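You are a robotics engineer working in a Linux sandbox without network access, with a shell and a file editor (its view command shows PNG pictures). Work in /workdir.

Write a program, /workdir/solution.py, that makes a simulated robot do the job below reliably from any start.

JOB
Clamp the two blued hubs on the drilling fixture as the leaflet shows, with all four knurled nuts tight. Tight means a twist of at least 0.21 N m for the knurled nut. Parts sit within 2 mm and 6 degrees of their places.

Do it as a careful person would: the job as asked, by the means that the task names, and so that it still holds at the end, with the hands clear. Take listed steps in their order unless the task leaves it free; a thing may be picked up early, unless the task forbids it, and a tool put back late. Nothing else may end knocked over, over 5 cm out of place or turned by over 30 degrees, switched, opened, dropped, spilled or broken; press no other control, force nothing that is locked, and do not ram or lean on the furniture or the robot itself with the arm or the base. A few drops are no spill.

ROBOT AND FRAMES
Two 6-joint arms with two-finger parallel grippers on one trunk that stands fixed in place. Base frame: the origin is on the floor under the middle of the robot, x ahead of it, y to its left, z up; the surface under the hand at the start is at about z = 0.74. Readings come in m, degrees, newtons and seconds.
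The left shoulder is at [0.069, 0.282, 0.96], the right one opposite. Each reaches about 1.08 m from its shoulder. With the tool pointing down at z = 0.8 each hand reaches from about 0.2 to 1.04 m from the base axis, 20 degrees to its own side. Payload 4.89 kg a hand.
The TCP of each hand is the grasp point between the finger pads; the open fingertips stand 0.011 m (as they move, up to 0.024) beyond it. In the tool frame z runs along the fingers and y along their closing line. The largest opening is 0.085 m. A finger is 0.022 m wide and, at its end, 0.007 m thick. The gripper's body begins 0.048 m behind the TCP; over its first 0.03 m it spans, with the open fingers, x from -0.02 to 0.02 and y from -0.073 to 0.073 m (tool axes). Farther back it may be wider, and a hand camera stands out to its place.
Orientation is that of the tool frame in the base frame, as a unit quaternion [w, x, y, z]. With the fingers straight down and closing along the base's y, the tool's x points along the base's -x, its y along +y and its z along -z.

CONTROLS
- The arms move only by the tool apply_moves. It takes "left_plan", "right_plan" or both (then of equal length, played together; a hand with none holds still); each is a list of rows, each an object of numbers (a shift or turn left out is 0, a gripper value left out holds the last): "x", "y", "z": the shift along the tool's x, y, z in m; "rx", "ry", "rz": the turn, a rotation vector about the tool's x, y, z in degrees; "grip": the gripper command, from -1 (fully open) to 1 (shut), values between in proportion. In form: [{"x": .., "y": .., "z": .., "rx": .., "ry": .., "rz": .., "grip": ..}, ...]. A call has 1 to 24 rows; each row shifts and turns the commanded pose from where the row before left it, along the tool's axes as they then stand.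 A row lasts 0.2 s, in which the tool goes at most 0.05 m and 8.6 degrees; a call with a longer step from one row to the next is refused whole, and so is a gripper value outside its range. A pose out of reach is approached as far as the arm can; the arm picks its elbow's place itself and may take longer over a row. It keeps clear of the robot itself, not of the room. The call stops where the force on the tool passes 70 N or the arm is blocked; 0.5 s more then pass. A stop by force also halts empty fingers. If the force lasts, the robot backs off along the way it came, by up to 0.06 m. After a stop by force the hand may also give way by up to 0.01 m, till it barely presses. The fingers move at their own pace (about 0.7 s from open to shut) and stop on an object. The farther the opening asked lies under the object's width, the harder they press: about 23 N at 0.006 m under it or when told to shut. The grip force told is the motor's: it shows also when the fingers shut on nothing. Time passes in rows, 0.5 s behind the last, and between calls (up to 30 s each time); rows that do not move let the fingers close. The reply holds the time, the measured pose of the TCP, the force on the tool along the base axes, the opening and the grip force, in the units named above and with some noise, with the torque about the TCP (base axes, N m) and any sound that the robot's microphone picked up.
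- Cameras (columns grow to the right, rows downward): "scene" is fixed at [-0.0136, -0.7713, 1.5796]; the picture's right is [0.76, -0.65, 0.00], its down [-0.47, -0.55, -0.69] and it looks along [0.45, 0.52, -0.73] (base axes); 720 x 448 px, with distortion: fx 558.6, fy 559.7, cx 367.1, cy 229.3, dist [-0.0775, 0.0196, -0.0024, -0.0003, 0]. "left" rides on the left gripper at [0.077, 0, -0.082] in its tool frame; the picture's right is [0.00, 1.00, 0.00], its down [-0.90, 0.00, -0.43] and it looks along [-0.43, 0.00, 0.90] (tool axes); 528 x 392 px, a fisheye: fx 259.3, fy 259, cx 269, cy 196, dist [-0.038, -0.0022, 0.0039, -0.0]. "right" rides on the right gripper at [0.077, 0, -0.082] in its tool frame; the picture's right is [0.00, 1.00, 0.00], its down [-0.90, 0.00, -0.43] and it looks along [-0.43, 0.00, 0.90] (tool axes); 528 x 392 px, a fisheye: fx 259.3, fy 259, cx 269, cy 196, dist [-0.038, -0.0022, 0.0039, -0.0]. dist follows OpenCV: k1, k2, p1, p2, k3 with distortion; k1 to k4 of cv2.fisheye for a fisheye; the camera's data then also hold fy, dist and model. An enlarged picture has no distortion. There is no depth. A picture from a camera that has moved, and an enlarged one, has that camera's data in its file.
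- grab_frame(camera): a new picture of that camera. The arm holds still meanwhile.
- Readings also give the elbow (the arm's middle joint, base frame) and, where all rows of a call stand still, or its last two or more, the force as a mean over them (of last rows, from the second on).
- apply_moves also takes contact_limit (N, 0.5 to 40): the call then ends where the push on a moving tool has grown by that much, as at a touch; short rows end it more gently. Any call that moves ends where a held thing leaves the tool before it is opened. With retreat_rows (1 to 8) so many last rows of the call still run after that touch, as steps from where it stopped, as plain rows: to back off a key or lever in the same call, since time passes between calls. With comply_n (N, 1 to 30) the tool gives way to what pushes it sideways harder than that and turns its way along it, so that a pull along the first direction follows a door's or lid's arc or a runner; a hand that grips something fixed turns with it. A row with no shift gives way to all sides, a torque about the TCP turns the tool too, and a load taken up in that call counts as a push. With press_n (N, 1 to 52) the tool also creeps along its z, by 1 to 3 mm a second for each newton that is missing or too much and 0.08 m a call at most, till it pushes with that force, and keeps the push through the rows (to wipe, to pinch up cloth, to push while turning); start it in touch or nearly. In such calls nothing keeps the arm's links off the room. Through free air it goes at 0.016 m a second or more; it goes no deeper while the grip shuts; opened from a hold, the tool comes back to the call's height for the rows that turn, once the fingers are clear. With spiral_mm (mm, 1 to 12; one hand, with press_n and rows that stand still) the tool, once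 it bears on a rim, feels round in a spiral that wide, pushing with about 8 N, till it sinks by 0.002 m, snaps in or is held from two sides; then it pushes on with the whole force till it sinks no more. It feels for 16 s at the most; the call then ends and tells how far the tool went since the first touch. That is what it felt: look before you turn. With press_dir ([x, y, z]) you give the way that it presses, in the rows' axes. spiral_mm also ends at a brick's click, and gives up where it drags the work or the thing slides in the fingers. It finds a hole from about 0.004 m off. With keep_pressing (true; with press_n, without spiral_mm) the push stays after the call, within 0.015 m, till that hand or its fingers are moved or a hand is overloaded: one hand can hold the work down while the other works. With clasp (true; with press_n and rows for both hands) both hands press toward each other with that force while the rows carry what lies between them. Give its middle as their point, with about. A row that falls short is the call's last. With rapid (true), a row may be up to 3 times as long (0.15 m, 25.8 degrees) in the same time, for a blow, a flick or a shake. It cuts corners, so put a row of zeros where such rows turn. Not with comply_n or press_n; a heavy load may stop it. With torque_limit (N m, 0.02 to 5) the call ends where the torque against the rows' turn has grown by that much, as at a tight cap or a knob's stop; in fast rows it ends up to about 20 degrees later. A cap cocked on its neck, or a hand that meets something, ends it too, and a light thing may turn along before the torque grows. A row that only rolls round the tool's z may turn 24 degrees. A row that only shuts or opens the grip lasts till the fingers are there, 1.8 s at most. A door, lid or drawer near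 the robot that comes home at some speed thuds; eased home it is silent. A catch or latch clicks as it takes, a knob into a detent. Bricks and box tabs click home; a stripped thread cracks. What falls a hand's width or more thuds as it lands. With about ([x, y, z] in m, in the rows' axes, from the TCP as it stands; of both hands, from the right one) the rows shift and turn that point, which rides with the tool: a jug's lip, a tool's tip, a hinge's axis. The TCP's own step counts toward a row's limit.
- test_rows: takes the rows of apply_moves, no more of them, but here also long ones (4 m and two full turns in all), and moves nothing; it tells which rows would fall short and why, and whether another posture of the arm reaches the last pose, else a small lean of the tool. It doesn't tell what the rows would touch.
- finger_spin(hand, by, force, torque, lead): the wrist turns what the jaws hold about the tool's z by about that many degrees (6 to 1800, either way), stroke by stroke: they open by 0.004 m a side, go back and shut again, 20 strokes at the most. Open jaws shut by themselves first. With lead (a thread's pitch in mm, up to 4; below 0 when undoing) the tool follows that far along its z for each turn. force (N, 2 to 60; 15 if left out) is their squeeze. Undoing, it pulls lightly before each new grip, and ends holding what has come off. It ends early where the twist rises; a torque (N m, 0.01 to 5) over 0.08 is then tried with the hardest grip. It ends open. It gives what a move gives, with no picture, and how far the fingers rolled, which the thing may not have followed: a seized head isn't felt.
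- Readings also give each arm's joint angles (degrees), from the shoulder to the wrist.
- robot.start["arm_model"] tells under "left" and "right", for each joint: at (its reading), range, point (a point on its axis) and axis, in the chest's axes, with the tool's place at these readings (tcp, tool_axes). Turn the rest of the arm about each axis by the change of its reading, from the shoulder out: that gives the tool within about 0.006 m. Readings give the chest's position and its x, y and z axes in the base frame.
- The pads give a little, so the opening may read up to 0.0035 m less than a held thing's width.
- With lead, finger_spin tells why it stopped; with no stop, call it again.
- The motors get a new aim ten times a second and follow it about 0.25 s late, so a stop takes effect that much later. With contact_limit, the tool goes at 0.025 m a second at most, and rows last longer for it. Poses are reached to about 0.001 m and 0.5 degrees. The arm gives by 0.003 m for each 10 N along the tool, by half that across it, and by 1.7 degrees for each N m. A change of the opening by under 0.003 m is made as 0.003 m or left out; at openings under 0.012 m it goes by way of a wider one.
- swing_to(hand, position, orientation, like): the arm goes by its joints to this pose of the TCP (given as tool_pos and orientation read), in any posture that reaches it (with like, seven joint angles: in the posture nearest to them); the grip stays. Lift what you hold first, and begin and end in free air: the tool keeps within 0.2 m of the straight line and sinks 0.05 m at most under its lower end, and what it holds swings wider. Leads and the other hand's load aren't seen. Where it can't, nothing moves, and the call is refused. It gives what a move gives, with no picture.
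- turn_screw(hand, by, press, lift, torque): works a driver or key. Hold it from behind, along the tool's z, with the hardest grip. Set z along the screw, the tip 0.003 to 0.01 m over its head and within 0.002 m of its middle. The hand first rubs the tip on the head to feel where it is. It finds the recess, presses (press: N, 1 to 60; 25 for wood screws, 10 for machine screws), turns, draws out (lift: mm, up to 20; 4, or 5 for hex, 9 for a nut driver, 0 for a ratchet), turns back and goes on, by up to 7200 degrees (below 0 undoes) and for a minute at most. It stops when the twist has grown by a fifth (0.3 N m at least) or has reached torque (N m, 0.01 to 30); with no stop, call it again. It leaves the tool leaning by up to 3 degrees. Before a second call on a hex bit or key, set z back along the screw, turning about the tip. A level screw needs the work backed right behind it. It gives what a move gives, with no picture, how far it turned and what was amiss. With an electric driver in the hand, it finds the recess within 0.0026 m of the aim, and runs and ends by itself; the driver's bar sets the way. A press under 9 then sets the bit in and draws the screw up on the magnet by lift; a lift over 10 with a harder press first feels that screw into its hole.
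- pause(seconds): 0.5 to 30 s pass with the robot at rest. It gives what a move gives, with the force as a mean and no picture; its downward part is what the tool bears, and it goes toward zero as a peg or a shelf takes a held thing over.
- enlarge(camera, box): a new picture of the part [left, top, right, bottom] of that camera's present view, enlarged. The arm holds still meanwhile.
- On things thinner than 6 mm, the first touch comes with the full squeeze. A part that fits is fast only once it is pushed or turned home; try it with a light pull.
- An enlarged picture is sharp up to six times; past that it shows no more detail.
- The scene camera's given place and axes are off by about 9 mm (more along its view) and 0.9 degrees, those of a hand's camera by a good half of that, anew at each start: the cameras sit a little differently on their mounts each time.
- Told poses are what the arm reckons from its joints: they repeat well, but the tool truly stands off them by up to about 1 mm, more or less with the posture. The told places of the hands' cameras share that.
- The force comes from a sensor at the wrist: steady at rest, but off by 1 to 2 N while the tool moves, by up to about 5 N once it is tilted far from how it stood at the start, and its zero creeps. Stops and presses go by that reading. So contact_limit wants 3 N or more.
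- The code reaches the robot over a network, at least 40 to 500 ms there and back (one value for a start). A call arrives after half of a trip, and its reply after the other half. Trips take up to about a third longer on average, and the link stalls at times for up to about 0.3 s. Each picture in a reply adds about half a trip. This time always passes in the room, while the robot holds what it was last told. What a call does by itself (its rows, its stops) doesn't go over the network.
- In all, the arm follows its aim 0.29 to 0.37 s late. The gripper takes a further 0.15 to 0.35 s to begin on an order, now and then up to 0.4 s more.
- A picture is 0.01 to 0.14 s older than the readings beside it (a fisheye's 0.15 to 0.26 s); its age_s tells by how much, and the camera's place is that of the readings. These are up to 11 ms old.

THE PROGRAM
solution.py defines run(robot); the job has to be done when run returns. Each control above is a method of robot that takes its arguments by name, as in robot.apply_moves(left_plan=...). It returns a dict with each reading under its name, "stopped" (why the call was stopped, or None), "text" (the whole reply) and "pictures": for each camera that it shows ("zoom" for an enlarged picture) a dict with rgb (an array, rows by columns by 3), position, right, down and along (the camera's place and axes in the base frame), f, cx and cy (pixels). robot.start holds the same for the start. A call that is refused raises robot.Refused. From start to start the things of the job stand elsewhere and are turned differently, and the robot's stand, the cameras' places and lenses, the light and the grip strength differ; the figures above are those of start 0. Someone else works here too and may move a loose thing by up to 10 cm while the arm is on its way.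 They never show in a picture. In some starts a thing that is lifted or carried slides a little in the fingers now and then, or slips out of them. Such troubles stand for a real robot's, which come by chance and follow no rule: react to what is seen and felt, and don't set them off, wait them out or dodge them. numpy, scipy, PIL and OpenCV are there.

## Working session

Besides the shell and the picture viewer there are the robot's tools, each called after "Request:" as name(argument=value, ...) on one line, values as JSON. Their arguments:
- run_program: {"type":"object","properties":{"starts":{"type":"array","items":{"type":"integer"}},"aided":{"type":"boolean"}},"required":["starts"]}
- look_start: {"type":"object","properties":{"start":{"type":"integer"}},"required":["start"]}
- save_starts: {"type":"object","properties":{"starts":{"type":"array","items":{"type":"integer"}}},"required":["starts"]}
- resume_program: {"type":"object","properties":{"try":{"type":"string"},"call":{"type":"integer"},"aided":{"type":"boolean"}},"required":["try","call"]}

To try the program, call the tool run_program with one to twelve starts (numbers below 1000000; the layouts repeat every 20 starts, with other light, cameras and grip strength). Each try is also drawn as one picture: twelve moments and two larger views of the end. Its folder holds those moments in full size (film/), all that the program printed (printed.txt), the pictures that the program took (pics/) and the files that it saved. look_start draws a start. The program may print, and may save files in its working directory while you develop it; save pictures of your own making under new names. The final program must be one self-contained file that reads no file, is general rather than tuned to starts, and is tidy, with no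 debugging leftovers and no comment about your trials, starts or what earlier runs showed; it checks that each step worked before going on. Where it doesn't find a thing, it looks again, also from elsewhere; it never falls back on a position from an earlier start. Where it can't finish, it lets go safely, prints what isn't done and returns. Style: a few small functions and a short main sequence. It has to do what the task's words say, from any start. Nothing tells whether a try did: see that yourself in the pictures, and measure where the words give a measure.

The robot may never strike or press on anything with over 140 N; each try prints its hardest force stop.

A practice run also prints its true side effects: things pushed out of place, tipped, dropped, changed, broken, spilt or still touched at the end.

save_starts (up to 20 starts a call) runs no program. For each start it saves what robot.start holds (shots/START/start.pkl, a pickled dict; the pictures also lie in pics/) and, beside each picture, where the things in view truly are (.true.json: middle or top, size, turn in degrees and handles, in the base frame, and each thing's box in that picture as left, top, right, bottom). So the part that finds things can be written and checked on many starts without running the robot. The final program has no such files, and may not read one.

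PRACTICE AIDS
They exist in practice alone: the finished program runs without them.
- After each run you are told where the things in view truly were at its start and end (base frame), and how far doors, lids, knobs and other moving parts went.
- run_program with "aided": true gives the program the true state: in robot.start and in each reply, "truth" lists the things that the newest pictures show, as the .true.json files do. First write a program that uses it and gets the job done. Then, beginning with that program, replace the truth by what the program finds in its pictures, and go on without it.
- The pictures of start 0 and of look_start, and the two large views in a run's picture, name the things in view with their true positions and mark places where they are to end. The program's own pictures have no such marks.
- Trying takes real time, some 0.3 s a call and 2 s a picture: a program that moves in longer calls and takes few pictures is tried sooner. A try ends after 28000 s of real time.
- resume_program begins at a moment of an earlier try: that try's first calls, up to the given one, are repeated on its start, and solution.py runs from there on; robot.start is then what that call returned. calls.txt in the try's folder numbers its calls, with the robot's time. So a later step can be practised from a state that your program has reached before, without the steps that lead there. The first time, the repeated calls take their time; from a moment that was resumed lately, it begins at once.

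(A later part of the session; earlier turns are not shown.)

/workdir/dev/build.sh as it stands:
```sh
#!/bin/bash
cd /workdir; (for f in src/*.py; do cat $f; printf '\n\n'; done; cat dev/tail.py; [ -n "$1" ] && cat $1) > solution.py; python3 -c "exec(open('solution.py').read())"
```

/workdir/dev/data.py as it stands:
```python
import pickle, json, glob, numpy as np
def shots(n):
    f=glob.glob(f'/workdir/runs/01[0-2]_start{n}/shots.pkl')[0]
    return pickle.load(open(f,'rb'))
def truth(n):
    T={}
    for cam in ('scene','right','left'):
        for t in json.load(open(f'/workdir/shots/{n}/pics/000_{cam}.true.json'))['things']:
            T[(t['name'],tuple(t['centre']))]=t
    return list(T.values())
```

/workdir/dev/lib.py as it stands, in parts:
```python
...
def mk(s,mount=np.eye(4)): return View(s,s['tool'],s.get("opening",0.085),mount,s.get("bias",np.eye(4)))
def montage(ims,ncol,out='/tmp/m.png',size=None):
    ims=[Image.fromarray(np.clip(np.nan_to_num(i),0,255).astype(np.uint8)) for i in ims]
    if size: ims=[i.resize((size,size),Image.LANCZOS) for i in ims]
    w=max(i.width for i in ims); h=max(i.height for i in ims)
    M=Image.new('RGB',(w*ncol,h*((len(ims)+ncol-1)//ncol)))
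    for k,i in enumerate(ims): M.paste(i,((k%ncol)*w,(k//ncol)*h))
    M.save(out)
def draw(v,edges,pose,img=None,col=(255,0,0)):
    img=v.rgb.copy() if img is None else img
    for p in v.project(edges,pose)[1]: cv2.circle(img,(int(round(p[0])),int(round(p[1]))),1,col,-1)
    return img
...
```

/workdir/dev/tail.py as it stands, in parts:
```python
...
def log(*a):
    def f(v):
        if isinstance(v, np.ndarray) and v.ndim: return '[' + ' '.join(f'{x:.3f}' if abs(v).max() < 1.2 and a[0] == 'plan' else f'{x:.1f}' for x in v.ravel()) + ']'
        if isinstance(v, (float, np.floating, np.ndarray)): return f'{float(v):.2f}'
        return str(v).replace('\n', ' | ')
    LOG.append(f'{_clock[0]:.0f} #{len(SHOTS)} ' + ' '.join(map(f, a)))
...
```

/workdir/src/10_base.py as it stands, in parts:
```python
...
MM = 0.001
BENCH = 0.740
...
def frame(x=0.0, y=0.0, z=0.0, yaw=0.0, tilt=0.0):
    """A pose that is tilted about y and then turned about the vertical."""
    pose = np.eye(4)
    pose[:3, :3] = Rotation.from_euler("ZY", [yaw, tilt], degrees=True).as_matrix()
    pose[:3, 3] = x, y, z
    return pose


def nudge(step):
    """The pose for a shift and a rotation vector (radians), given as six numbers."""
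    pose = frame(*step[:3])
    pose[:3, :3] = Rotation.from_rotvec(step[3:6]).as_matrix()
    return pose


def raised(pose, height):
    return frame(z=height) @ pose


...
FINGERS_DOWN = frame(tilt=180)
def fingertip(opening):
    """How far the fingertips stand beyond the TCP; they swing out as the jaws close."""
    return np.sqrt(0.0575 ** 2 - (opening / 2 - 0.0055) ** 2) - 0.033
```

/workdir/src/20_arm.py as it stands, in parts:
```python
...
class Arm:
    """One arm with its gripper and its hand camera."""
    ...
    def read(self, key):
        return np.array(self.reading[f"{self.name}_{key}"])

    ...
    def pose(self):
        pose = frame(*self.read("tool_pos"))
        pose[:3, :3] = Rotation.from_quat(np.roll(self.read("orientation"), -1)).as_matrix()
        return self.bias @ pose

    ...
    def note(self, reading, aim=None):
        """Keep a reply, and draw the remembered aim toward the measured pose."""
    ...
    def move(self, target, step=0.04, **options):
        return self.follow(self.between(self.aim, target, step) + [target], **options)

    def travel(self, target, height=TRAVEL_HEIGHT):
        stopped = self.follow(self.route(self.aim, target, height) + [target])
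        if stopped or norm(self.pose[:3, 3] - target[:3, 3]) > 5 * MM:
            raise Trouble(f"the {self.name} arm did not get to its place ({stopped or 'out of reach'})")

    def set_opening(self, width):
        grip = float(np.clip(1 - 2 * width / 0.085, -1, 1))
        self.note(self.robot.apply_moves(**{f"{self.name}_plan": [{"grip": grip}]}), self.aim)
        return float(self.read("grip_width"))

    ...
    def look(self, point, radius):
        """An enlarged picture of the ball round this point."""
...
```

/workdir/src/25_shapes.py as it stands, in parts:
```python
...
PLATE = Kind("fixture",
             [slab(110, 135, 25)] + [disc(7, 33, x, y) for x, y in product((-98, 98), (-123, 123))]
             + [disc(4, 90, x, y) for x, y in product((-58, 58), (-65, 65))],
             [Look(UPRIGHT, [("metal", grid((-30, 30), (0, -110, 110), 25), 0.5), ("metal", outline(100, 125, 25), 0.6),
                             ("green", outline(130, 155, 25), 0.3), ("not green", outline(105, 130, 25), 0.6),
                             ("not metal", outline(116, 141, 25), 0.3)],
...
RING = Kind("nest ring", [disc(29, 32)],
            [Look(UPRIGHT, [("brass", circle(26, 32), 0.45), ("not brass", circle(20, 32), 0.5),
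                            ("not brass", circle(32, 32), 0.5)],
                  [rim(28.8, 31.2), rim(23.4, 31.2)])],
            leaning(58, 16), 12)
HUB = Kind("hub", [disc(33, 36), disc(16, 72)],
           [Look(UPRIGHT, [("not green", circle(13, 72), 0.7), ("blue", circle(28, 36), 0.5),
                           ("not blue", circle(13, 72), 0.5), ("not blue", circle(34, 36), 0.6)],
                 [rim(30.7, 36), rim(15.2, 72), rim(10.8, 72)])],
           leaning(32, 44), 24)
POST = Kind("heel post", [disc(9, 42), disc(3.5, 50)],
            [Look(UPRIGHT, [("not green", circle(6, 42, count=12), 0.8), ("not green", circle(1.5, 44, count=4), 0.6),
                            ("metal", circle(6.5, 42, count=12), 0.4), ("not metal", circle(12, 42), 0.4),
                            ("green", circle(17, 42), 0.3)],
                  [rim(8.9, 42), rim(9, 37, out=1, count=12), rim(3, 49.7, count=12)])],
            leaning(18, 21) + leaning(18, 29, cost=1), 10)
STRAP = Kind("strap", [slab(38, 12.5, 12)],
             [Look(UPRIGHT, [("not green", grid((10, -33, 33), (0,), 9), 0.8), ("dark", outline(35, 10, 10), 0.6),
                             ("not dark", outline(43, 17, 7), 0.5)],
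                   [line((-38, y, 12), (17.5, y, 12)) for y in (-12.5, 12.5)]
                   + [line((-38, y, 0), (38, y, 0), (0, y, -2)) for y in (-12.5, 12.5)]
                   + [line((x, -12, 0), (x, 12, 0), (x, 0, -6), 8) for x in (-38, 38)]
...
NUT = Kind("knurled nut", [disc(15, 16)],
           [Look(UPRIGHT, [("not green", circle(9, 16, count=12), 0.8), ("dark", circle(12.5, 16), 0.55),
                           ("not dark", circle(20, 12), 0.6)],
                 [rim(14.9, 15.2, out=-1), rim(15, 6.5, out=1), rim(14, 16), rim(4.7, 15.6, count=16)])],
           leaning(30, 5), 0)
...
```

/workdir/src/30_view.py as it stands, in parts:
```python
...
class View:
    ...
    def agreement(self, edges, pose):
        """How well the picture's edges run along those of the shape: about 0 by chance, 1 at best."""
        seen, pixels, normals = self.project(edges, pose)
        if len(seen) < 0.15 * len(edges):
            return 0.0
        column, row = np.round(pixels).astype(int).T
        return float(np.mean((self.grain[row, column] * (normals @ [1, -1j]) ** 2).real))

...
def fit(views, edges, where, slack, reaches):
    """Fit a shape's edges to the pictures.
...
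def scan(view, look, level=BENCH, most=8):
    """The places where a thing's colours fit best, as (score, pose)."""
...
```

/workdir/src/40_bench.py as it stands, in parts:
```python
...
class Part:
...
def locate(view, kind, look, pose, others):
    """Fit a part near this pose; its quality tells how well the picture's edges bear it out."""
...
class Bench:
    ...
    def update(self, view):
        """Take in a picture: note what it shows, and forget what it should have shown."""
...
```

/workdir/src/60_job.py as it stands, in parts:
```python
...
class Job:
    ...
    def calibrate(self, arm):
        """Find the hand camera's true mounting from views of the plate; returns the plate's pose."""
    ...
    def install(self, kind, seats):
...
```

Request:
run_program(starts=[0])

```text
start 0: the program ran to its end; ended at 408 s after 303 calls; force stops 0; side effects: none; picture: runs/014_start0/film.png
truly, at the start (base frame, m): nest ring middle [0.317, 0.082, 0.756], turned -56.0 degrees; blued hub middle [0.406, -0.437, 0.776], turned -52.0 degrees; nest ring middle [0.345, 0.214, 0.756], turned -92.0 degrees; blued hub middle [0.575, -0.505, 0.776], turned -22.0 degrees; heel post middle [0.566, -0.058, 0.765], turned 69.0 degrees; strap clamp middle [0.293, -0.249, 0.746], turned -87.0 degrees; thick washer middle [0.48, 0.228, 0.768], turned -82.0 degrees; heel post middle [0.32, -0.116, 0.765], turned -83.0 degrees; strap clamp middle [0.58, -0.267, 0.746], turned -173.0 degrees; thick washer middle [0.487, 0.179, 0.768], turned -82.0 degrees; heel post middle [0.455, 0.025, 0.765], turned -13.0 degrees; strap clamp middle [0.446, -0.352, 0.746], turned -97.0 degrees; thick washer middle [0.494, 0.129, 0.768], turned -82.0 degrees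; heel post middle [0.59, 0.025, 0.765], turned -20.0 degrees; strap clamp middle [0.47, -0.606, 0.746], turned 155.0 degrees; thick washer middle [0.501, 0.08, 0.768], turned -82.0 degrees
truly, at the end (base frame, m): nest ring middle [0.445, -0.215, 0.769], turned -71.0 degrees; blued hub middle [0.445, -0.086, 0.795], turned 9.0 degrees; nest ring middle [0.445, -0.085, 0.769], turned -123.0 degrees; blued hub middle [0.583, -0.506, 0.776], turned -18.0 degrees; heel post middle [0.532, -0.085, 0.779], turned 100.0 degrees; strap clamp middle [0.293, -0.249, 0.746], turned -87.0 degrees; thick washer middle [0.48, 0.228, 0.768], turned -82.0 degrees; heel post middle [0.358, -0.215, 0.779], turned -68.0 degrees; strap clamp middle [0.58, -0.267, 0.746], turned -173.0 degrees; thick washer middle [0.487, 0.179, 0.768], turned -82.0 degrees; heel post middle [0.358, -0.085, 0.779], turned -13.0 degrees; strap clamp middle [0.505, -0.215, 0.8], turned -90.0 degrees; thick washer middle [0.494, 0.129, 0.768], turned -82.0 degrees; heel post middle [0.532, -0.215, 0.779], turned -35.0 degrees; strap clamp middle [0.385, -0.085, 0.802], turned 90.0 degrees; thick washer middle [0.501, 0.08, 0.768], turned -82.0 degrees
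   ~~~~^^^^^^^
  File "solution.py", line 962, in run
    job.install(kind, job.seats(x, height))
    ~~~~~~~~~~~^^^^^^^^^^^^^^^^^^^^^^^^^^^^
  File "solution.py", line 929, in install
    raise Trouble(f"no way to take a {kind.name} of {len(parts)}")
<run_path>.Trouble: no way to take a strap of 1
```

```bash
cd /workdir; cut -c1-330 runs/014_start0/log.txt | head -100
```

```text
81 #20 plan nest ring left [0.317 0.082] 2.42 0 [0.445 -0.215]
90 #21 look nest ring [-0.1 0.4] -0.00 0.89
92 #22 look nest ring [0.0 0.1] -0.00 0.84
92 #22 take None [0.1 0.3 -0.3] 58.00 [-0.3 0.1 1.9]
99 #23 held nest ring [0.3 -1.2 1.0] 0.64 -0.56 0.64 58.00
102 #24 held nest ring [-0.4 -0.3 0.2] 0.71 -0.51 0.70 58.00
102 #24 seat None [-0.1 0.2 0.0] [0.0 -0.3 0.7]
112 #25 done [0.1 -0.1] 0.78
112 #25 plan nest ring left [0.345 0.214] 7.86 0 [0.445 -0.085]
118 #26 look nest ring [-0.4 0.5] -0.00 0.87
120 #27 look nest ring [0.3 0.2] 0.00 0.85
120 #27 take None [-0.3 -0.3 0.3] 57.20 [0.5 -0.5 0.3]
127 #28 held nest ring [0.9 -1.7 1.3] 0.65 -0.45 0.63 57.20
130 #29 held nest ring [-0.3 -0.6 0.2] 0.68 -0.73 0.68 57.20
130 #29 seat stopped in row 6 (left hand): the force on the tool changed by as much as was asked; the commanded pose now lies on the row's line, as far along as the tool got [0.5 -0.4 9.3] [0.2 0.1 -2.4]
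130 #29 spiral time_s: 141.1 | left_tool_pos: [0.4445, -0.0846, 0.7917] | left_orientation: [0.003, 0.38, 0.925, 0.002] | left_force: [1.0, -0.6, -3.4] | left_mean force: [0.98, 0.25, 5.01] | left_moment: [-0.08, -0.02, 0.0] | left_grip_width: 0.0568 | left_grip_force: 22.1 | left_joint angles: [40.6, 34.6, 0.0, 100.3, 135.1, 90
144 #30 done [0.1 0.6] 0.57
144 #30 plan hub right [0.575 -0.505] -1.72 0 [0.445 -0.215]
156 #31 look hub [0.4 -0.2] 0.00 0.75
158 #32 look hub [0.1 0.1] 0.00 0.79
158 #32 take None [0.1 -0.2 0.2] 31.60 [0.1 -0.3 0.3]
165 #33 held hub [0.0 -0.2 0.2] -0.01 -0.12 -0.01 23.20
168 #34 held hub [0.2 -1.4 -0.2] 0.11 -0.40 0.08 23.60
168 #34 seat None [0.3 0.0 -1.4] [0.2 -0.5 0.3]
178 #35 done [0.1 -0.6] 0.05
178 #35 plan hub right [0.407 -0.436] 4.67 0 [0.445 -0.085]
183 #36 look hub [0.6 -0.8] 0.00 0.74
184 #37 look hub [0.1 0.2] -0.00 0.82
184 #37 take None [-0.3 0.2 0.2] 31.60 [0.1 0.0 0.4]
192 #38 held hub [-0.8 0.6 -0.4] 0.66 -0.33 0.63 31.60
196 #39 held hub [-0.2 0.3 -0.8] 0.74 0.08 0.71 31.60
196 #39 seat None [0.7 -0.4 -1.2] [0.3 -0.3 -6.6]
206 #40 done [-0.6 -0.8] 0.71
206 #40 plan heel post right [0.455 0.025] 0.45 0 [0.358 -0.085]
210 #41 look heel post [0.3 0.6] 0.00 0.79
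212 #42 look heel post [-0.3 0.1] 0.00 0.72
212 #42 take None [0.1 0.3 0.8] 18.00 [-0.1 0.0 0.4]
219 #43 held heel post [-1.5 1.8 -2.6] 0.45 -0.13 0.34 18.00
221 #44 held heel post [-0.7 0.8 -2.1] 0.42 -0.03 0.39 18.00
221 #44 seat None [-0.1 -0.1 -0.8] [-0.3 -0.6 0.8]
230 #45 done [0.1 -0.2] 0.82
230 #45 plan heel post right [0.590 0.025] 0.90 0 [0.532 -0.215]
235 #46 look heel post [0.0 -0.0] -0.00 0.74
237 #47 look heel post [0.1 0.3] -0.00 0.73
237 #47 take None [-0.3 -0.6 -0.1] 18.00 [-0.2 -0.1 0.4]
244 #48 held heel post [-0.9 1.8 -3.3] 0.51 0.45 0.41 18.00
247 #49 held heel post [-0.4 0.6 -3.8] 0.54 0.02 0.40 18.00
247 #49 seat None [1.1 0.2 -0.6] [-0.3 0.0 0.4]
256 #50 done [0.1 0.1] 0.78
256 #50 plan heel post right [0.564 -0.058] 4.38 0 [0.532 -0.085]
260 #51 look heel post [1.6 0.1] 0.00 0.73
262 #52 look heel post [0.0 0.2] -0.00 0.73
262 #52 take None [-0.2 0.0 0.1] 18.00 [-0.1 -0.6 0.4]
269 #53 held heel post [-0.7 1.1 -1.4] 0.52 -0.06 0.45 18.00
271 #54 held heel post [-1.4 1.9 -3.4] 0.55 -0.62 0.43 18.00
271 #54 seat None [0.2 0.3 -0.9] [0.3 0.0 0.4]
280 #55 done [0.2 -0.2] 0.66
280 #55 plan heel post right [0.321 -0.116] 5.82 15 [0.358 -0.215]
285 #56 look heel post [0.0 0.9] -0.00 0.80
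286 #57 look heel post [0.1 0.1] 0.00 0.73
286 #57 take None [-0.1 0.2 0.3] 18.00 [0.7 0.4 0.9]
293 #58 held heel post [-2.2 1.7 -0.6] 0.55 -0.62 0.49 18.00
296 #59 held heel post [-3.1 2.8 0.7] 0.52 -0.46 0.45 18.00
296 #59 seat None [0.4 0.2 -0.9] [0.1 -0.1 2.3]
304 #60 done [-0.4 0.2] 0.77
304 #60 plan strap right [0.470 -0.604] -0.93 0 [0.387 -0.085]
310 #61 look strap [0.2 -0.2] -0.20 0.72
312 #62 look strap [-0.2 -0.5] -0.02 0.61
312 #62 take None [0.5 -0.1 -0.8] 24.80 [-0.3 0.4 2.8]
320 #63 held strap [0.4 -2.7 2.3] 0.65 -0.46 0.54 24.80
324 #64 held strap [0.0 -1.7 1.9] 0.46 -0.16 0.47 24.80
324 #64 seat stopped in row 6 (right hand): the force on the tool changed by as much as was asked; the commanded pose now lies on the row's line, as far along as the tool got [-0.5 -0.1 30.2] [-1.5 -0.6 -2.0]
324 #64 spiral time_s: 333.6 | left_tool_pos: [0.3624, 0.6596, 1.1201] | left_orientation: [0.001, -0.381, 0.925, 0.002] | left_force: [0.6, 0.5, 0.2] | left_mean force: [0.52, 0.46, 0.19] | left_moment: [-0.06, 0.12, 0.03] | left_grip_width: 0.0688 | left_grip_force: 0.0 | left_joint angles: [-58.6, -17.9, 0.0, 108.3, 90.6, 90.
337 #65 done [-1.5 0.7] 0.69
337 #65 plan strap right [0.445 -0.351] 2.72 0 [0.503 -0.215]
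342 #66 look strap [1.0 -0.4] 0.28 0.57
344 #67 look strap [-0.0 0.2] -0.18 0.52
344 #67 take None [-0.7 -0.0 -0.0] 24.80 [-0.1 0.1 0.4]
351 #68 held strap [-1.9 2.3 -1.5] 0.48 0.32 0.48 24.80
354 #69 held strap [-1.9 2.2 -2.3] 0.57 -0.08 0.34 24.80
354 #69 seat None [0.4 -0.2 -1.2] [0.2 0.4 0.5]
364 #70 done [0.9 0.4] 0.64
364 #70 plan strap right [0.293 -0.247] 10.25 0 [0.503 -0.085]
372 #71 look strap [-0.2 -2.3] -3.45 0.66
374 #72 look strap [-0.2 0.2] -0.14 0.44
374 #73 plan strap right [0.291 -0.249] 14.80 0 [0.503 -0.085]
383 #74 look strap [1.4 0.0] 0.07 0.66
385 #75 look strap [-0.4 0.2] 0.45 0.43
385 #76 plan strap right [0.292 -0.249] 19.78 0 [0.503 -0.085]
394 #77 look strap [1.1 0.3] -0.41 0.66
396 #78 look strap [-0.2 0.2] 0.24 0.44
396 #79 plan strap right [0.291 -0.249] 24.79 0 [0.503 -0.085]
405 #80 look strap [1.7 -0.1] -0.11 0.66
407 #81 look strap [-0.5 0.0] 0.54 0.45
407 #82 Traceback (most recent call last): |   File "solution.py", line 987, in run |     _run(robot) |     ~~~~^^^^^^^ |   File "solution.py", line 962, in run |     job.install(kind, job.seats(x, height)) |     ~~~~~~~~~~~^^^^^^^^^^^^^^^^^^^^^^^^^^^^ |   File "solution.py", line 929, in install |     raise Trouble(f"no way to 
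```

```bash
cd /workdir; ls runs/014_start0 | head; awk '$2>155 && $2<170' runs/014_start0/calls.txt | cut -c1-250; stat -c '%w %y %n' runs/014_start0/* | head -8
cat >> dev/lib.py <<'EOF'
def load(run):
    out=[]
    for s in pickle.load(open(glob.glob(f'/workdir/runs/{run}*/shots.pkl')[0],'rb')): out.append((s,mk(s,s['mount'])))
    return out
EOF
cat > /tmp/l.py <<'EOF'
exec(open('/workdir/dev/lib.py').read())
S=load('014'); ims=[]
for i,K in ((24,RING),(39,HUB),(44,POST),(64,STRAP),(69,STRAP),(59,POST)):
    s,v=S[i-1]; ims.append(draw(v,K.looks[0].edges,v.tool@s['note'])[::-1,::-1])
for i,K in ((22,RING),(37,HUB),(72,STRAP)):
    s,v=S[i-1]; L=K.looks[0]; p=scan(v,L,most=1)
    im=v.rgb
    if p: im=draw(v,L.edges,locate(v,K,L,p[0][1],[]).pose)
    ims.append(im[::-1,::-1])
montage(ims,3)
EOF
python3 /tmp/l.py
```

```text
calls.txt
film
film.png
log.txt
pics
printed.txt
shots.pkl
solution.py
85 156.0 s apply_moves
86 156.3 s enlarge
87 157.7 s apply_moves
88 158.1 s enlarge
89 160.7 s apply_moves
90 161.9 s apply_moves
91 164.0 s apply_moves
92 165.4 s apply_moves
93 165.7 s enlarge
94 168.5 s apply_moves
95 168.8 s enlarge
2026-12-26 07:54:01.524930350 +0000 1970-01-01 00:00:00.000000000 +0000 runs/014_start0/calls.txt
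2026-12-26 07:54:01.524930350 +0000 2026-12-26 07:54:01.524930350 +0000 runs/014_start0/film
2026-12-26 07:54:01.524930350 +0000 1970-01-01 00:00:00.000000000 +0000 runs/014_start0/film.png
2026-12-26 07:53:38.560929381 +0000 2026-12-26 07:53:38.566490040 +0000 runs/014_start0/log.txt
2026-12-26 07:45:23.336908494 +0000 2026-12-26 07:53:37.566683885 +0000 runs/014_start0/pics
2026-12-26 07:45:23.292099192 +0000 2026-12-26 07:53:38.512929379 +0000 runs/014_start0/printed.txt
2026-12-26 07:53:38.536929380 +0000 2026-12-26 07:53:38.560929381 +0000 runs/014_start0/shots.pkl
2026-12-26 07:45:22.988908479 +0000 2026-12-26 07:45:22.993844949 +0000 runs/014_start0/solution.py
```

View /tmp/m.png

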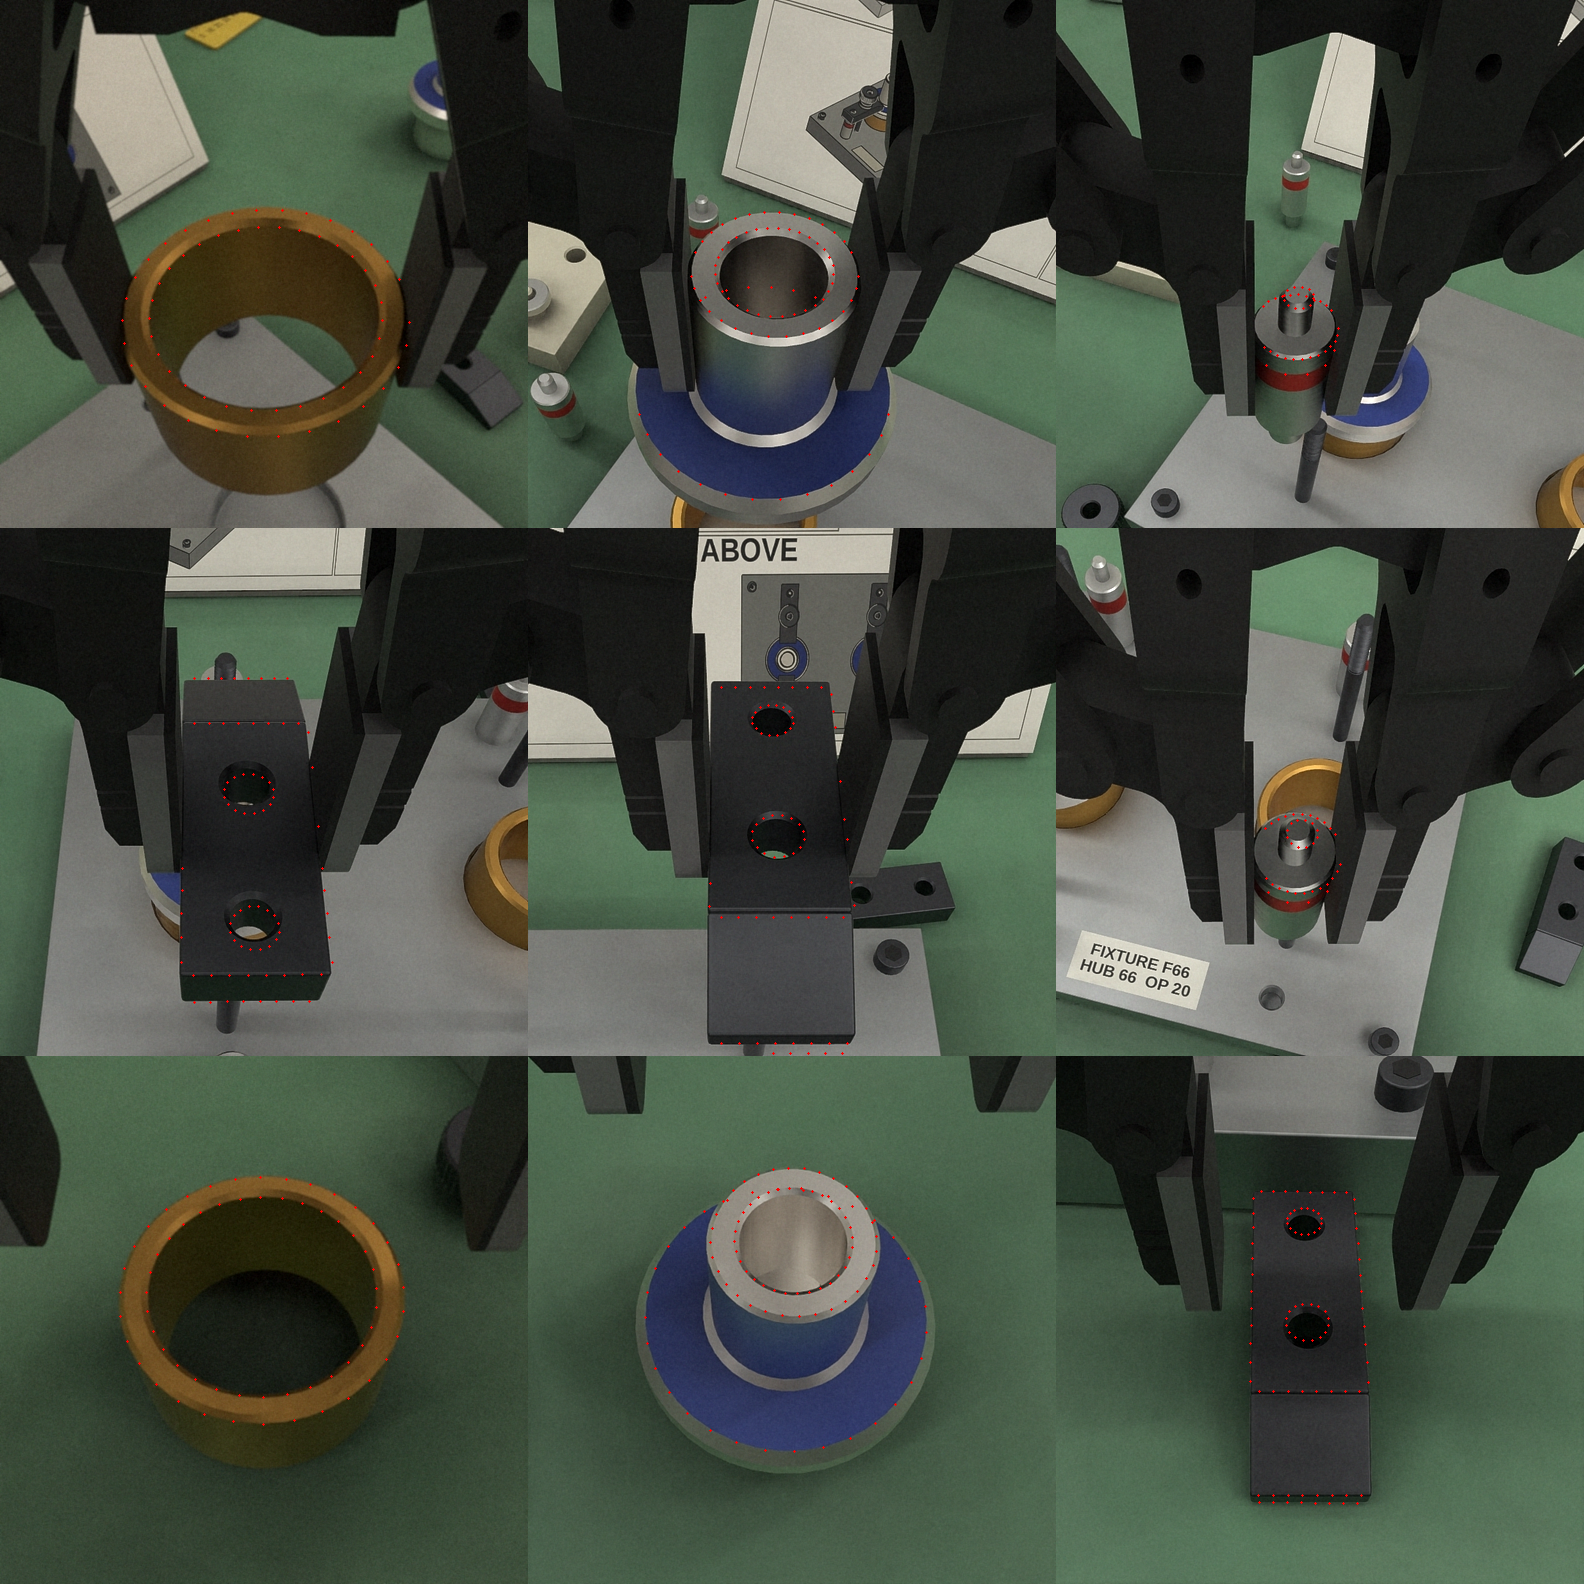

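```bash
cd /workdir; cat > /tmp/m.py <<'EOF'
exec(open('/workdir/dev/lib.py').read())
for f in ('runs/005_start0/shots.pkl','runs/006_start0/shots.pkl'):
    print([(s['tag'],int(s['f'])) for s in pickle.load(open(f,'rb'))])
S=load('014'); print(np.round(S[35][0]['mount'][:3,3]*1e3,2),Rotation.from_matrix(S[35][0]['mount'][:3,:3]).as_rotvec(degrees=True), np.load('/tmp/x0.npy')[6:]*[1e3,1e3,1e3,57.3,57.3,57.3,1])
EOF
python3 /tmp/m.py
```

```text
[('plate', 373), ('plate', 373), ('plate', 373), ('plate', 371), ('plate', 426), ('plate', 425), ('plate', 373), ('plate', 371), ('plate', 402), ('plate', 402), ('part', 710), ('part', 923), ('part', 708), ('part', 886), ('part', 712), ('part', 922)]
[('pocket', 1037), ('pocket', 1327), ('stud', 707), ('stud', 922), ('post', 940), ('post', 1199), ('washer', 1190), ('washer', 1520), ('ring', 847), ('ring', 1093), ('nut', 1192), ('nut', 1520), ('hub', 791)]
[ 9.06 -0.61  4.15] [ 0.1   -0.16   0.184] [ 8.768 -0.755  4.125  0.068 -0.158  0.345  0.   ]
```

```bash
cd /workdir; cat > /tmp/t2.py <<'EOF'
def _run(robot):
    job=Job(robot); R,L=job.arms
    job.bench.furniture[PLATE]=Part(PLATE,frame(.445,-.15,BENCH))
    job.bench.furniture[PLATE].pose=job.calibrate(R)
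    def closeups(c,h,yaws,rad):
        for yaw in yaws:
            R.travel(frame(c[0],c[1],BENCH+h,yaw)@frame(x=0.035)@FINGERS_DOWN,BENCH+.13); R.look([c[0],c[1],c[2]],rad)
    closeups((.446,-.352,.746),.115,(-90,0,90,150),.05)
    closeups((.575,-.505,.785),.125,(-90,0,90,150),.05)
    closeups((.455,.025,.775),.115,(-90,0,90,170),.03)
    closeups((.494,.129,.768),.10,(-90,0,90,170),.03)
    closeups((.345,.214,.76),.10,(-60,30,120,170),.045)
    closeups((.335,.012,.75),.11,(-60,30,120,170),.04)
    v=R.look([.335,.012,.75],.1); job.bench.update(v)
    seats=job.seats(58,74)[:1]
    job.arms=[R]
    job.install(NUT,seats)
EOF
dev/build.sh /tmp/t2.py
```

```text
(no output)
```

Request:
run_program(starts=[0])

```text
start 0: the program ran to its end; ended at 357 s after 86 calls; force stops 0; side effects: none; picture: runs/015_start0/film.png
truly, at the start (base frame, m): nest ring middle [0.317, 0.082, 0.756], turned -56.0 degrees; blued hub middle [0.406, -0.437, 0.776], turned -52.0 degrees; nest ring middle [0.345, 0.214, 0.756], turned -92.0 degrees; blued hub middle [0.575, -0.505, 0.776], turned -22.0 degrees; heel post middle [0.566, -0.058, 0.765], turned 69.0 degrees; strap clamp middle [0.293, -0.249, 0.746], turned -87.0 degrees; thick washer middle [0.48, 0.228, 0.768], turned -82.0 degrees; heel post middle [0.32, -0.116, 0.765], turned -83.0 degrees; strap clamp middle [0.58, -0.267, 0.746], turned -173.0 degrees; thick washer middle [0.487, 0.179, 0.768], turned -82.0 degrees; heel post middle [0.455, 0.025, 0.765], turned -13.0 degrees; strap clamp middle [0.446, -0.352, 0.746], turned -97.0 degrees; thick washer middle [0.494, 0.129, 0.768], turned -82.0 degrees; heel post middle [0.59, 0.025, 0.765], turned -20.0 degrees; strap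 clamp middle [0.47, -0.606, 0.746], turned 155.0 degrees; thick washer middle [0.501, 0.08, 0.768], turned -82.0 degrees
truly, at the end (base frame, m): nest ring middle [0.317, 0.082, 0.756], turned -56.0 degrees; blued hub middle [0.406, -0.437, 0.776], turned -52.0 degrees; nest ring middle [0.345, 0.214, 0.756], turned -92.0 degrees; blued hub middle [0.575, -0.505, 0.776], turned -22.0 degrees; heel post middle [0.566, -0.058, 0.765], turned 69.0 degrees; strap clamp middle [0.293, -0.249, 0.746], turned -87.0 degrees; thick washer middle [0.48, 0.228, 0.768], turned -82.0 degrees; heel post middle [0.32, -0.116, 0.765], turned -83.0 degrees; strap clamp middle [0.58, -0.267, 0.746], turned -173.0 degrees; thick washer middle [0.487, 0.179, 0.768], turned -82.0 degrees; heel post middle [0.455, 0.025, 0.765], turned -13.0 degrees; strap clamp middle [0.446, -0.352, 0.746], turned -97.0 degrees; thick washer middle [0.494, 0.129, 0.768], turned -82.0 degrees; heel post middle [0.59, 0.025, 0.765], turned -20.0 degrees; strap clamp middle [0.47, -0.606, 0.746], turned 155.0 degrees; thick washer middle [0.501, 0.08, 0.768], turned -82.0 degrees
```

```bash
cd /workdir; cut -c1-520 runs/015_start0/log.txt
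```

```text
144 #29 plan knurled nut right [0.332 0.006] 2.94 0 [0.387 -0.215]
151 #30 look knurled nut [0.6 0.3] -0.00 0.81
153 #31 look knurled nut [0.4 0.3] -0.00 0.74
153 #31 take None [0.5 -0.2 0.3] 28.40 [0.5 -0.1 0.2]
160 #32 held knurled nut [1.1 -1.4 -0.4] 0.63 -0.41 0.63 28.40
164 #33 held knurled nut [-0.6 -0.1 -0.3] 0.70 -0.74 0.70 28.40
164 #33 nut touch None [0.5 -0.2 8.3] [2.9 1.2 -0.1] [11.8 0.0 0.0 138.4 138.8 90.1 -3.2]
164 #33 spin time_s: 233.9 | left_tool_pos: [0.36, 0.66, 1.1201] | left_orientation: [0.001, -0.384, 0.923, 0.001] | left_force: [0.0, -0.1, 0.1] | left_mean force: [0.03, -0.13, 0.17] | left_moment: [0.01, 0.01, 0.01] | left_grip_width: 0.0852 | left_grip_force: 0.0 | left_joint angles: [-59.1, -18.2, 0.0, 108.4, 90.4, 90.0, -13.9] | left_elbow: [-0.0021, 0.3029, 1.3641] | right_tool_pos: [0.3867, -0.2155, 0.8474] | right_orientation: [-0.001, 0.925, [0.1 -0.7 5.0]
164 #33 spin time_s: 296.8 | left_tool_pos: [0.36, 0.66, 1.1201] | left_orientation: [0.001, -0.384, 0.923, 0.001] | left_force: [0.2, 0.2, 0.4] | left_mean force: [0.29, 0.29, 0.26] | left_moment: [-0.03, 0.05, 0.03] | left_grip_width: 0.0852 | left_grip_force: 0.2 | left_joint angles: [-59.1, -18.2, 0.0, 108.4, 90.4, 90.0, -13.9] | left_elbow: [-0.0021, 0.3029, 1.3641] | right_tool_pos: [0.387, -0.2152, 0.8454] | right_orientation: [-0.008, 0.924, 0 [0.4 -0.4 3.0]
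164 #33 spin time_s: 335.0 | left_tool_pos: [0.36, 0.66, 1.1201] | left_orientation: [0.001, -0.384, 0.923, 0.001] | left_force: [0.4, 0.3, 0.3] | left_mean force: [0.44, 0.43, 0.22] | left_moment: [-0.04, 0.09, 0.03] | left_grip_width: 0.0852 | left_grip_force: 0.0 | left_joint angles: [-59.1, -18.2, 0.0, 108.4, 90.4, 90.0, -13.9] | left_elbow: [-0.0021, 0.3029, 1.3641] | right_tool_pos: [0.3868, -0.215, 0.8449] | right_orientation: [-0.007, 0.201, 0 [0.2 -0.2 2.5]
164 #33 spin time_s: 353.3 | left_tool_pos: [0.36, 0.66, 1.1201] | left_orientation: [0.001, -0.384, 0.923, 0.001] | left_force: [0.4, 0.6, 0.2] | left_mean force: [0.49, 0.53, 0.26] | left_moment: [-0.08, 0.08, 0.03] | left_grip_width: 0.0852 | left_grip_force: 0.0 | left_joint angles: [-59.1, -18.2, 0.0, 108.4, 90.4, 90.0, -13.9] | left_elbow: [-0.0021, 0.3029, 1.3641] | right_tool_pos: [0.3874, -0.2156, 0.8447] | right_orientation: [-0.007, 0.458,  [0.8 -0.8 2.3]
356 #34 done [0.2 -0.3] 0.84
```

```bash
cd /workdir; tail -16 runs/015_start0/calls.txt; cat > /tmp/t3.py <<'EOF'
def said(r):
    keys=set(r)
    return ' | '.join(l for l in r['text'].split('\n') if l.split(':')[0] not in keys)
def _run(robot):
    print(list(robot.start)[:40])
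    class S: pass
    r=robot.grab_frame(camera='right'); robot.start['pictures']={**robot.start.get('pictures',{}),**r['pictures']}
    R=Arm(robot,'right')
    z=lambda: (R.pose[2,3]-fingertip(.03)-.005)*1e3
    log('z',z())
    s=R.move(raised(R.aim,-.01),step=MM,contact_limit=5); log('touch',s,z(),R.read('force'))
    R.look(R.pose[:3,3]-[0,0,.02],.04)
    for by in (360,720):
        r=robot.finger_spin(hand='right',by=by,force=20,torque=0.3,lead=1.25); R.note(r); log(r['time_s'],said(r),z(),R.read('force'),R.read('grip_width')*1e3,R.read('joint angles'))
        R.look(R.pose[:3,3]-[0,0,.02],.04)
EOF
dev/build.sh /tmp/t3.py
```

```text
71 155.3 s apply_moves
72 156.6 s apply_moves
73 158.7 s apply_moves
74 160.5 s apply_moves
75 160.8 s enlarge
76 164.1 s apply_moves
77 164.3 s enlarge
78 166.5 s apply_moves
79 169.3 s apply_moves
80 233.9 s finger_spin
81 296.8 s finger_spin
82 335.0 s finger_spin
83 353.3 s finger_spin
84 355.0 s apply_moves
85 356.4 s apply_moves
86 356.8 s enlarge
```

Request:
resume_program(try="015_start0", call=79)

```text
start 0: the program ran to its end; ended at 254 s after 7 calls; force stops 0; side effects: none; picture: runs/016_start0/film.png
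truly, at the start (base frame, m): nest ring middle [0.317, 0.082, 0.756], turned -56.0 degrees; blued hub middle [0.406, -0.437, 0.776], turned -52.0 degrees; nest ring middle [0.345, 0.214, 0.756], turned -92.0 degrees; blued hub middle [0.575, -0.505, 0.776], turned -22.0 degrees; heel post middle [0.566, -0.058, 0.765], turned 69.0 degrees; strap clamp middle [0.293, -0.249, 0.746], turned -87.0 degrees; thick washer middle [0.48, 0.228, 0.768], turned -82.0 degrees; heel post middle [0.32, -0.116, 0.765], turned -83.0 degrees; strap clamp middle [0.58, -0.267, 0.746], turned -173.0 degrees; thick washer middle [0.487, 0.179, 0.768], turned -82.0 degrees; heel post middle [0.455, 0.025, 0.765], turned -13.0 degrees; strap clamp middle [0.446, -0.352, 0.746], turned -97.0 degrees; thick washer middle [0.494, 0.129, 0.768], turned -82.0 degrees; heel post middle [0.59, 0.025, 0.765], turned -20.0 degrees; strap clamp middle [0.47, -0.606, 0.746], turned 155.0 degrees; thick washer middle [0.501, 0.08, 0.768], turned -82.0 degrees
truly, at the end (base frame, m): nest ring middle [0.317, 0.082, 0.756], turned -56.0 degrees; blued hub middle [0.406, -0.437, 0.776], turned -52.0 degrees; nest ring middle [0.345, 0.214, 0.756], turned -92.0 degrees; blued hub middle [0.575, -0.505, 0.776], turned -22.0 degrees; heel post middle [0.566, -0.058, 0.765], turned 69.0 degrees; strap clamp middle [0.293, -0.249, 0.746], turned -87.0 degrees; thick washer middle [0.48, 0.228, 0.768], turned -82.0 degrees; heel post middle [0.32, -0.116, 0.765], turned -83.0 degrees; strap clamp middle [0.58, -0.267, 0.746], turned -173.0 degrees; thick washer middle [0.487, 0.179, 0.768], turned -82.0 degrees; heel post middle [0.455, 0.025, 0.765], turned -13.0 degrees; strap clamp middle [0.446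, -0.352, 0.746], turned -97.0 degrees; thick washer middle [0.494, 0.129, 0.768], turned -82.0 degrees; heel post middle [0.59, 0.025, 0.765], turned -20.0 degrees; strap clamp middle [0.47, -0.606, 0.746], turned 155.0 degrees; thick washer middle [0.501, 0.08, 0.768], turned -82.0 degrees
['stopped', 'text', 'time_s', 'left_tool_pos', 'left_orientation', 'left_force', 'left_moment', 'left_grip_width', 'left_grip_force', 'left_joint angles', 'left_elbow', 'right_tool_pos', 'right_orientation', 'right_force', 'right_moment', 'right_grip_width', 'right_grip_force', 'right_joint angles', 'right_elbow', "right joints allow a turn about the tool's z of", 'chest position', 'chest axes', 'pictures', 'arm_model']
```

```bash
cd /workdir; cut -c1-900 $(ls -d runs/* | tail -1)/log.txt
```

```text
0 #0 z 821.89
0 #0 touch stopped in row 3 (right hand): the force on the tool changed by as much as was asked; the commanded pose now lies on the row's line, as far along as the tool got 820.59 [0.8 -0.5 0.1]
171 #1 201.00  819.89 [0.4 -0.3 -0.3] 44.00 [12.1 0.4 0.0 138.5 139.3 90.5 -2.8]
201 #2 253.60  818.19 [-0.1 -0.2 -0.2] 44.00 [12.6 0.7 0.0 138.7 140.3 91.1 -2.1]
```

```bash
cd /workdir; cat > /tmp/t3.py <<'EOF'
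def _run(robot):
    r=robot.grab_frame(camera='right'); robot.start['pictures']={**robot.start.get('pictures',{}),**r['pictures']}
    R=Arm(robot,'right'); R.mount=nudge(np.r_[9.06e-3,-.61e-3,4.15e-3,np.radians([.1,-.16,.184])])
    z=lambda: (R.pose[2,3]-fingertip(.03)-.005)*1e3
    def extra(r): return {k:v for k,v in r.items() if k not in ('text','pictures','chest position','chest axes') and not k.startswith('left') and not any(w in k for w in('tool_pos','orientation','elbow'))}
    def height():
        v=R.look(R.pose[:3,3]-[0,0,.015],.04); E=NUT.looks[0].edges; p=frame(.387,-.215,z()/1e3)
        n=fit([v],E,lambda n,v:frame(z=n[0])@p,[.005],(5,3,2,1)); return z()+n[0]*1e3,v.agreement(E,frame(z=n[0])@p)
    s=R.move(raised(R.aim,-.01),step=MM,contact_limit=5); log('touch',z(),extra(R.reading),*height())
    for k in range(9):
        lo,hi=-170,170
        roll=R.read('joint angles')[6]
        n=int((hi-roll)//24)
        r=robot.apply_moves(right_plan=[{'rz':24}]*n,torque_limit=0.3); R.note(r); log('turn',n,extra(r),z())
        R.set_opening(.04)
        log('open',R.read('moment')*100,*height())
        roll=R.read('joint angles')[6]
        n=int((roll-lo)//24)
        r=robot.apply_moves(right_plan=[{'rz':-24}]*n+[{'z':.00115},{'grip':1-2*22/85}]); R.note(r); log('back',r['time_s'],r['stopped'],R.read('force'),R.read('joint angles')[6])
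    r=robot.finger_spin(hand='right',by=120,force=20,torque=0.3,lead=1.25); log(extra(r))
EOF
dev/build.sh /tmp/t3.py
```

```text
(no output)
```

Request:
resume_program(try="015_start0", call=79)

```text
start 0: the program ran to its end; ended at 279 s after 40 calls; force stops 0; side effects: none; picture: runs/017_start0/film.png
truly, at the start (base frame, m): nest ring middle [0.317, 0.082, 0.756], turned -56.0 degrees; blued hub middle [0.406, -0.437, 0.776], turned -52.0 degrees; nest ring middle [0.345, 0.214, 0.756], turned -92.0 degrees; blued hub middle [0.575, -0.505, 0.776], turned -22.0 degrees; heel post middle [0.566, -0.058, 0.765], turned 69.0 degrees; strap clamp middle [0.293, -0.249, 0.746], turned -87.0 degrees; thick washer middle [0.48, 0.228, 0.768], turned -82.0 degrees; heel post middle [0.32, -0.116, 0.765], turned -83.0 degrees; strap clamp middle [0.58, -0.267, 0.746], turned -173.0 degrees; thick washer middle [0.487, 0.179, 0.768], turned -82.0 degrees; heel post middle [0.455, 0.025, 0.765], turned -13.0 degrees; strap clamp middle [0.446, -0.352, 0.746], turned -97.0 degrees; thick washer middle [0.494, 0.129, 0.768], turned -82.0 degrees; heel post middle [0.59, 0.025, 0.765], turned -20.0 degrees; strap clamp middle [0.47, -0.606, 0.746], turned 155.0 degrees; thick washer middle [0.501, 0.08, 0.768], turned -82.0 degrees
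truly, at the end (base frame, m): nest ring middle [0.317, 0.082, 0.756], turned -56.0 degrees; blued hub middle [0.406, -0.437, 0.776], turned -52.0 degrees; nest ring middle [0.345, 0.214, 0.756], turned -92.0 degrees; blued hub middle [0.575, -0.505, 0.776], turned -22.0 degrees; heel post middle [0.566, -0.058, 0.765], turned 69.0 degrees; strap clamp middle [0.293, -0.249, 0.746], turned -87.0 degrees; thick washer middle [0.48, 0.228, 0.768], turned -82.0 degrees; heel post middle [0.32, -0.116, 0.765], turned -83.0 degrees; strap clamp middle [0.58, -0.267, 0.746], turned -173.0 degrees; thick washer middle [0.487, 0.179, 0.768], turned -82.0 degrees; heel post middle [0.455, 0.025, 0.765], turned -13.0 degrees; strap clamp middle [0.446, -0.352, 0.746], turned -97.0 degrees; thick washer middle [0.494, 0.129, 0.768], turned -82.0 degrees; heel post middle [0.59, 0.025, 0.765], turned -20.0 degrees; strap clamp middle [0.47, -0.606, 0.746], turned 155.0 degrees; thick washer middle [0.501, 0.08, 0.768], turned -82.0 degrees
```

```bash
cd /workdir; cut -c1-600 $(ls -d runs/* | tail -1)/log.txt | sed "s/right_//g; s/'//g; s/joints allow a turn about the tool.s z of/allow/"
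```

```text
171 #1 touch 820.59 {stopped: "stopped in row 3 (right hand): the force on the tool changed by as much as was asked; the commanded pose now lies on the rows line, as far along as the tool got", time_s: 171.0, force: [0.8, -0.4, 0.1], moment: [0.02, 0.0, 0.01], grip_width: 0.0284, grip_force: 22.7, joint angles: [11.9, 0.2, 0.0, 138.4, 139.0, 90.2, -3.1], "right joints allow a turn about the tools z of": [170.0, -170.0], stopped in row 3 (right hand): "the force on the tool changed by as much as was asked; the commanded pose now lies on the rows 
171 #1 turn 7 {stopped: None, time_s: 173.7, force: [1.7, 0.4, -4.0], moment: [0.02, 0.03, 0.03], grip_width: 0.0284, grip_force: 22.4, joint angles: [12.0, 0.3, 0.0, 138.4, 138.9, 90.3, 164.8], "right joints allow a turn about the tools z of": [10.0, -340.0]} 820.09
175 #2 open [3.0 9.0 0.0] 821.12 0.77
175 #2 back 181.00 None [-0.2 -0.4 0.2] -146.90
175 #2 turn 13 {stopped: None, time_s: 184.5, force: [3.0, -2.7, -0.1], moment: [0.03, 0.04, 0.03], grip_width: 0.0292, grip_force: 22.2, joint angles: [12.0, 0.5, 0.0, 138.6, 139.6, 90.3, 165.4], "right joints allow a turn about the tools z of": [10.0, -340.0]} 818.69
186 #3 open [-1.0 2.0 -1.0] 820.21 0.76
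186 #3 back 191.80 None [0.2 -0.3 0.5] -146.80
186 #3 turn 13 {stopped: None, time_s: 196.2, force: [0.6, 0.3, -0.4], moment: [0.0, 0.02, 0.02], grip_width: 0.0292, grip_force: 22.0, joint angles: [12.0, 0.7, 0.0, 138.7, 139.7, 90.3, 165.1], "right joints allow a turn about the tools z of": [10.0, -340.0]} 817.29
198 #4 open [-4.0 4.0 1.0] 818.70 0.75
198 #4 back 203.90 None [0.2 0.1 0.3] -147.00
198 #4 turn 13 {stopped: None, time_s: 207.4, force: [1.6, 0.0, 0.2], moment: [0.07, 0.02, 0.06], grip_width: 0.0284, grip_force: 21.9, joint angles: [12.0, 0.9, 0.0, 138.7, 139.9, 90.3, 165.2], "right joints allow a turn about the tools z of": [10.0, -340.0]} 816.19
209 #5 open [3.0 1.0 2.0] 817.91 0.73
209 #5 back 214.70 None [2.2 -2.6 0.4] -147.00
209 #5 turn 13 {stopped: None, time_s: 218.2, force: [2.3, -2.3, 0.1], moment: [0.0, -0.04, 0.05], grip_width: 0.0292, grip_force: 21.9, joint angles: [11.9, 1.1, 0.0, 138.7, 140.1, 90.2, 165.4], "right joints allow a turn about the tools z of": [10.0, -340.0]} 815.19
220 #6 open [-5.0 -3.0 1.0] 816.70 0.72
220 #6 back 225.30 None [0.0 0.0 0.1] -147.10
220 #6 turn 13 {stopped: None, time_s: 229.6, force: [0.8, 0.8, -3.0], moment: [-0.04, 0.03, -0.01], grip_width: 0.0288, grip_force: 21.5, joint angles: [12.0, 1.3, 0.0, 138.7, 140.3, 90.4, 165.2], "right joints allow a turn about the tools z of": [10.0, -340.0]} 814.09
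232 #7 open [-2.0 2.0 2.0] 815.86 0.75
232 #7 back 237.70 None [0.2 0.0 -0.1] -147.10
232 #7 turn 13 {stopped: None, time_s: 242.0, force: [1.0, 0.2, -3.2], moment: [0.03, 0.11, -0.03], grip_width: 0.0288, grip_force: 21.8, joint angles: [12.0, 1.4, 0.0, 138.9, 140.6, 90.3, 165.0], "right joints allow a turn about the tools z of": [10.0, -340.0]} 813.09
244 #8 open [0.0 -3.0 0.0] 814.86 0.78
244 #8 back 249.80 None [-0.1 -0.5 0.0] -146.90
244 #8 turn 13 {stopped: stopped in row 10 (right hand): the torque grew by the amount asked; the commanded pose is now the measured one, time_s: 253.3, force: [-0.3, -0.5, 0.1], moment: [0.0, 0.03, -0.03], grip_width: 0.0288, grip_force: 21.5, joint angles: [12.1, 1.5, 0.0, 139.0, 141.0, 90.4, 60.8], "right joints allow a turn about the tools z of": [110.0, -230.0], stopped in row 10 (right hand): the torque grew by the amount asked; the commanded pose is now the measured one} 812.29
255 #9 open [0.0 0.0 1.0] 814.40 0.63
255 #9 back 259.80 None [-0.3 -0.4 0.0] -155.30
255 #9 turn 13 {stopped: stopped in row 2 (right hand): the torque grew by the amount asked; the commanded pose is now the measured one, time_s: 261.0, force: [0.1, 0.2, 0.3], moment: [-0.09, 0.02, -0.07], grip_width: 0.0292, grip_force: 23.1, joint angles: [12.2, 1.7, 0.0, 139.1, 141.4, 90.5, -147.7], "right joints allow a turn about the tools z of": [320.0, -20.0], stopped in row 2 (right hand): the torque grew by the amount asked; the commanded pose is now the measured one} 810.89
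262 #10 open [-8.0 2.0 1.0] 814.45 0.71
262 #10 back 265.40 None [-0.1 0.2 0.0] -147.70
262 #10 {stopped: the twist at the wrist rose to the torque asked for, time_s: 278.8, force: [0.2, -0.1, -0.2], mean force: [0.23, -0.18, -0.26], moment: [0.0, 0.04, 0.0], grip_width: 0.0436, grip_force: 0.0, joint angles: [12.2, 1.8, 0.0, 139.2, 141.7, 90.5, -122.0], fingers rolled: 20.0, strokes: 2}
```

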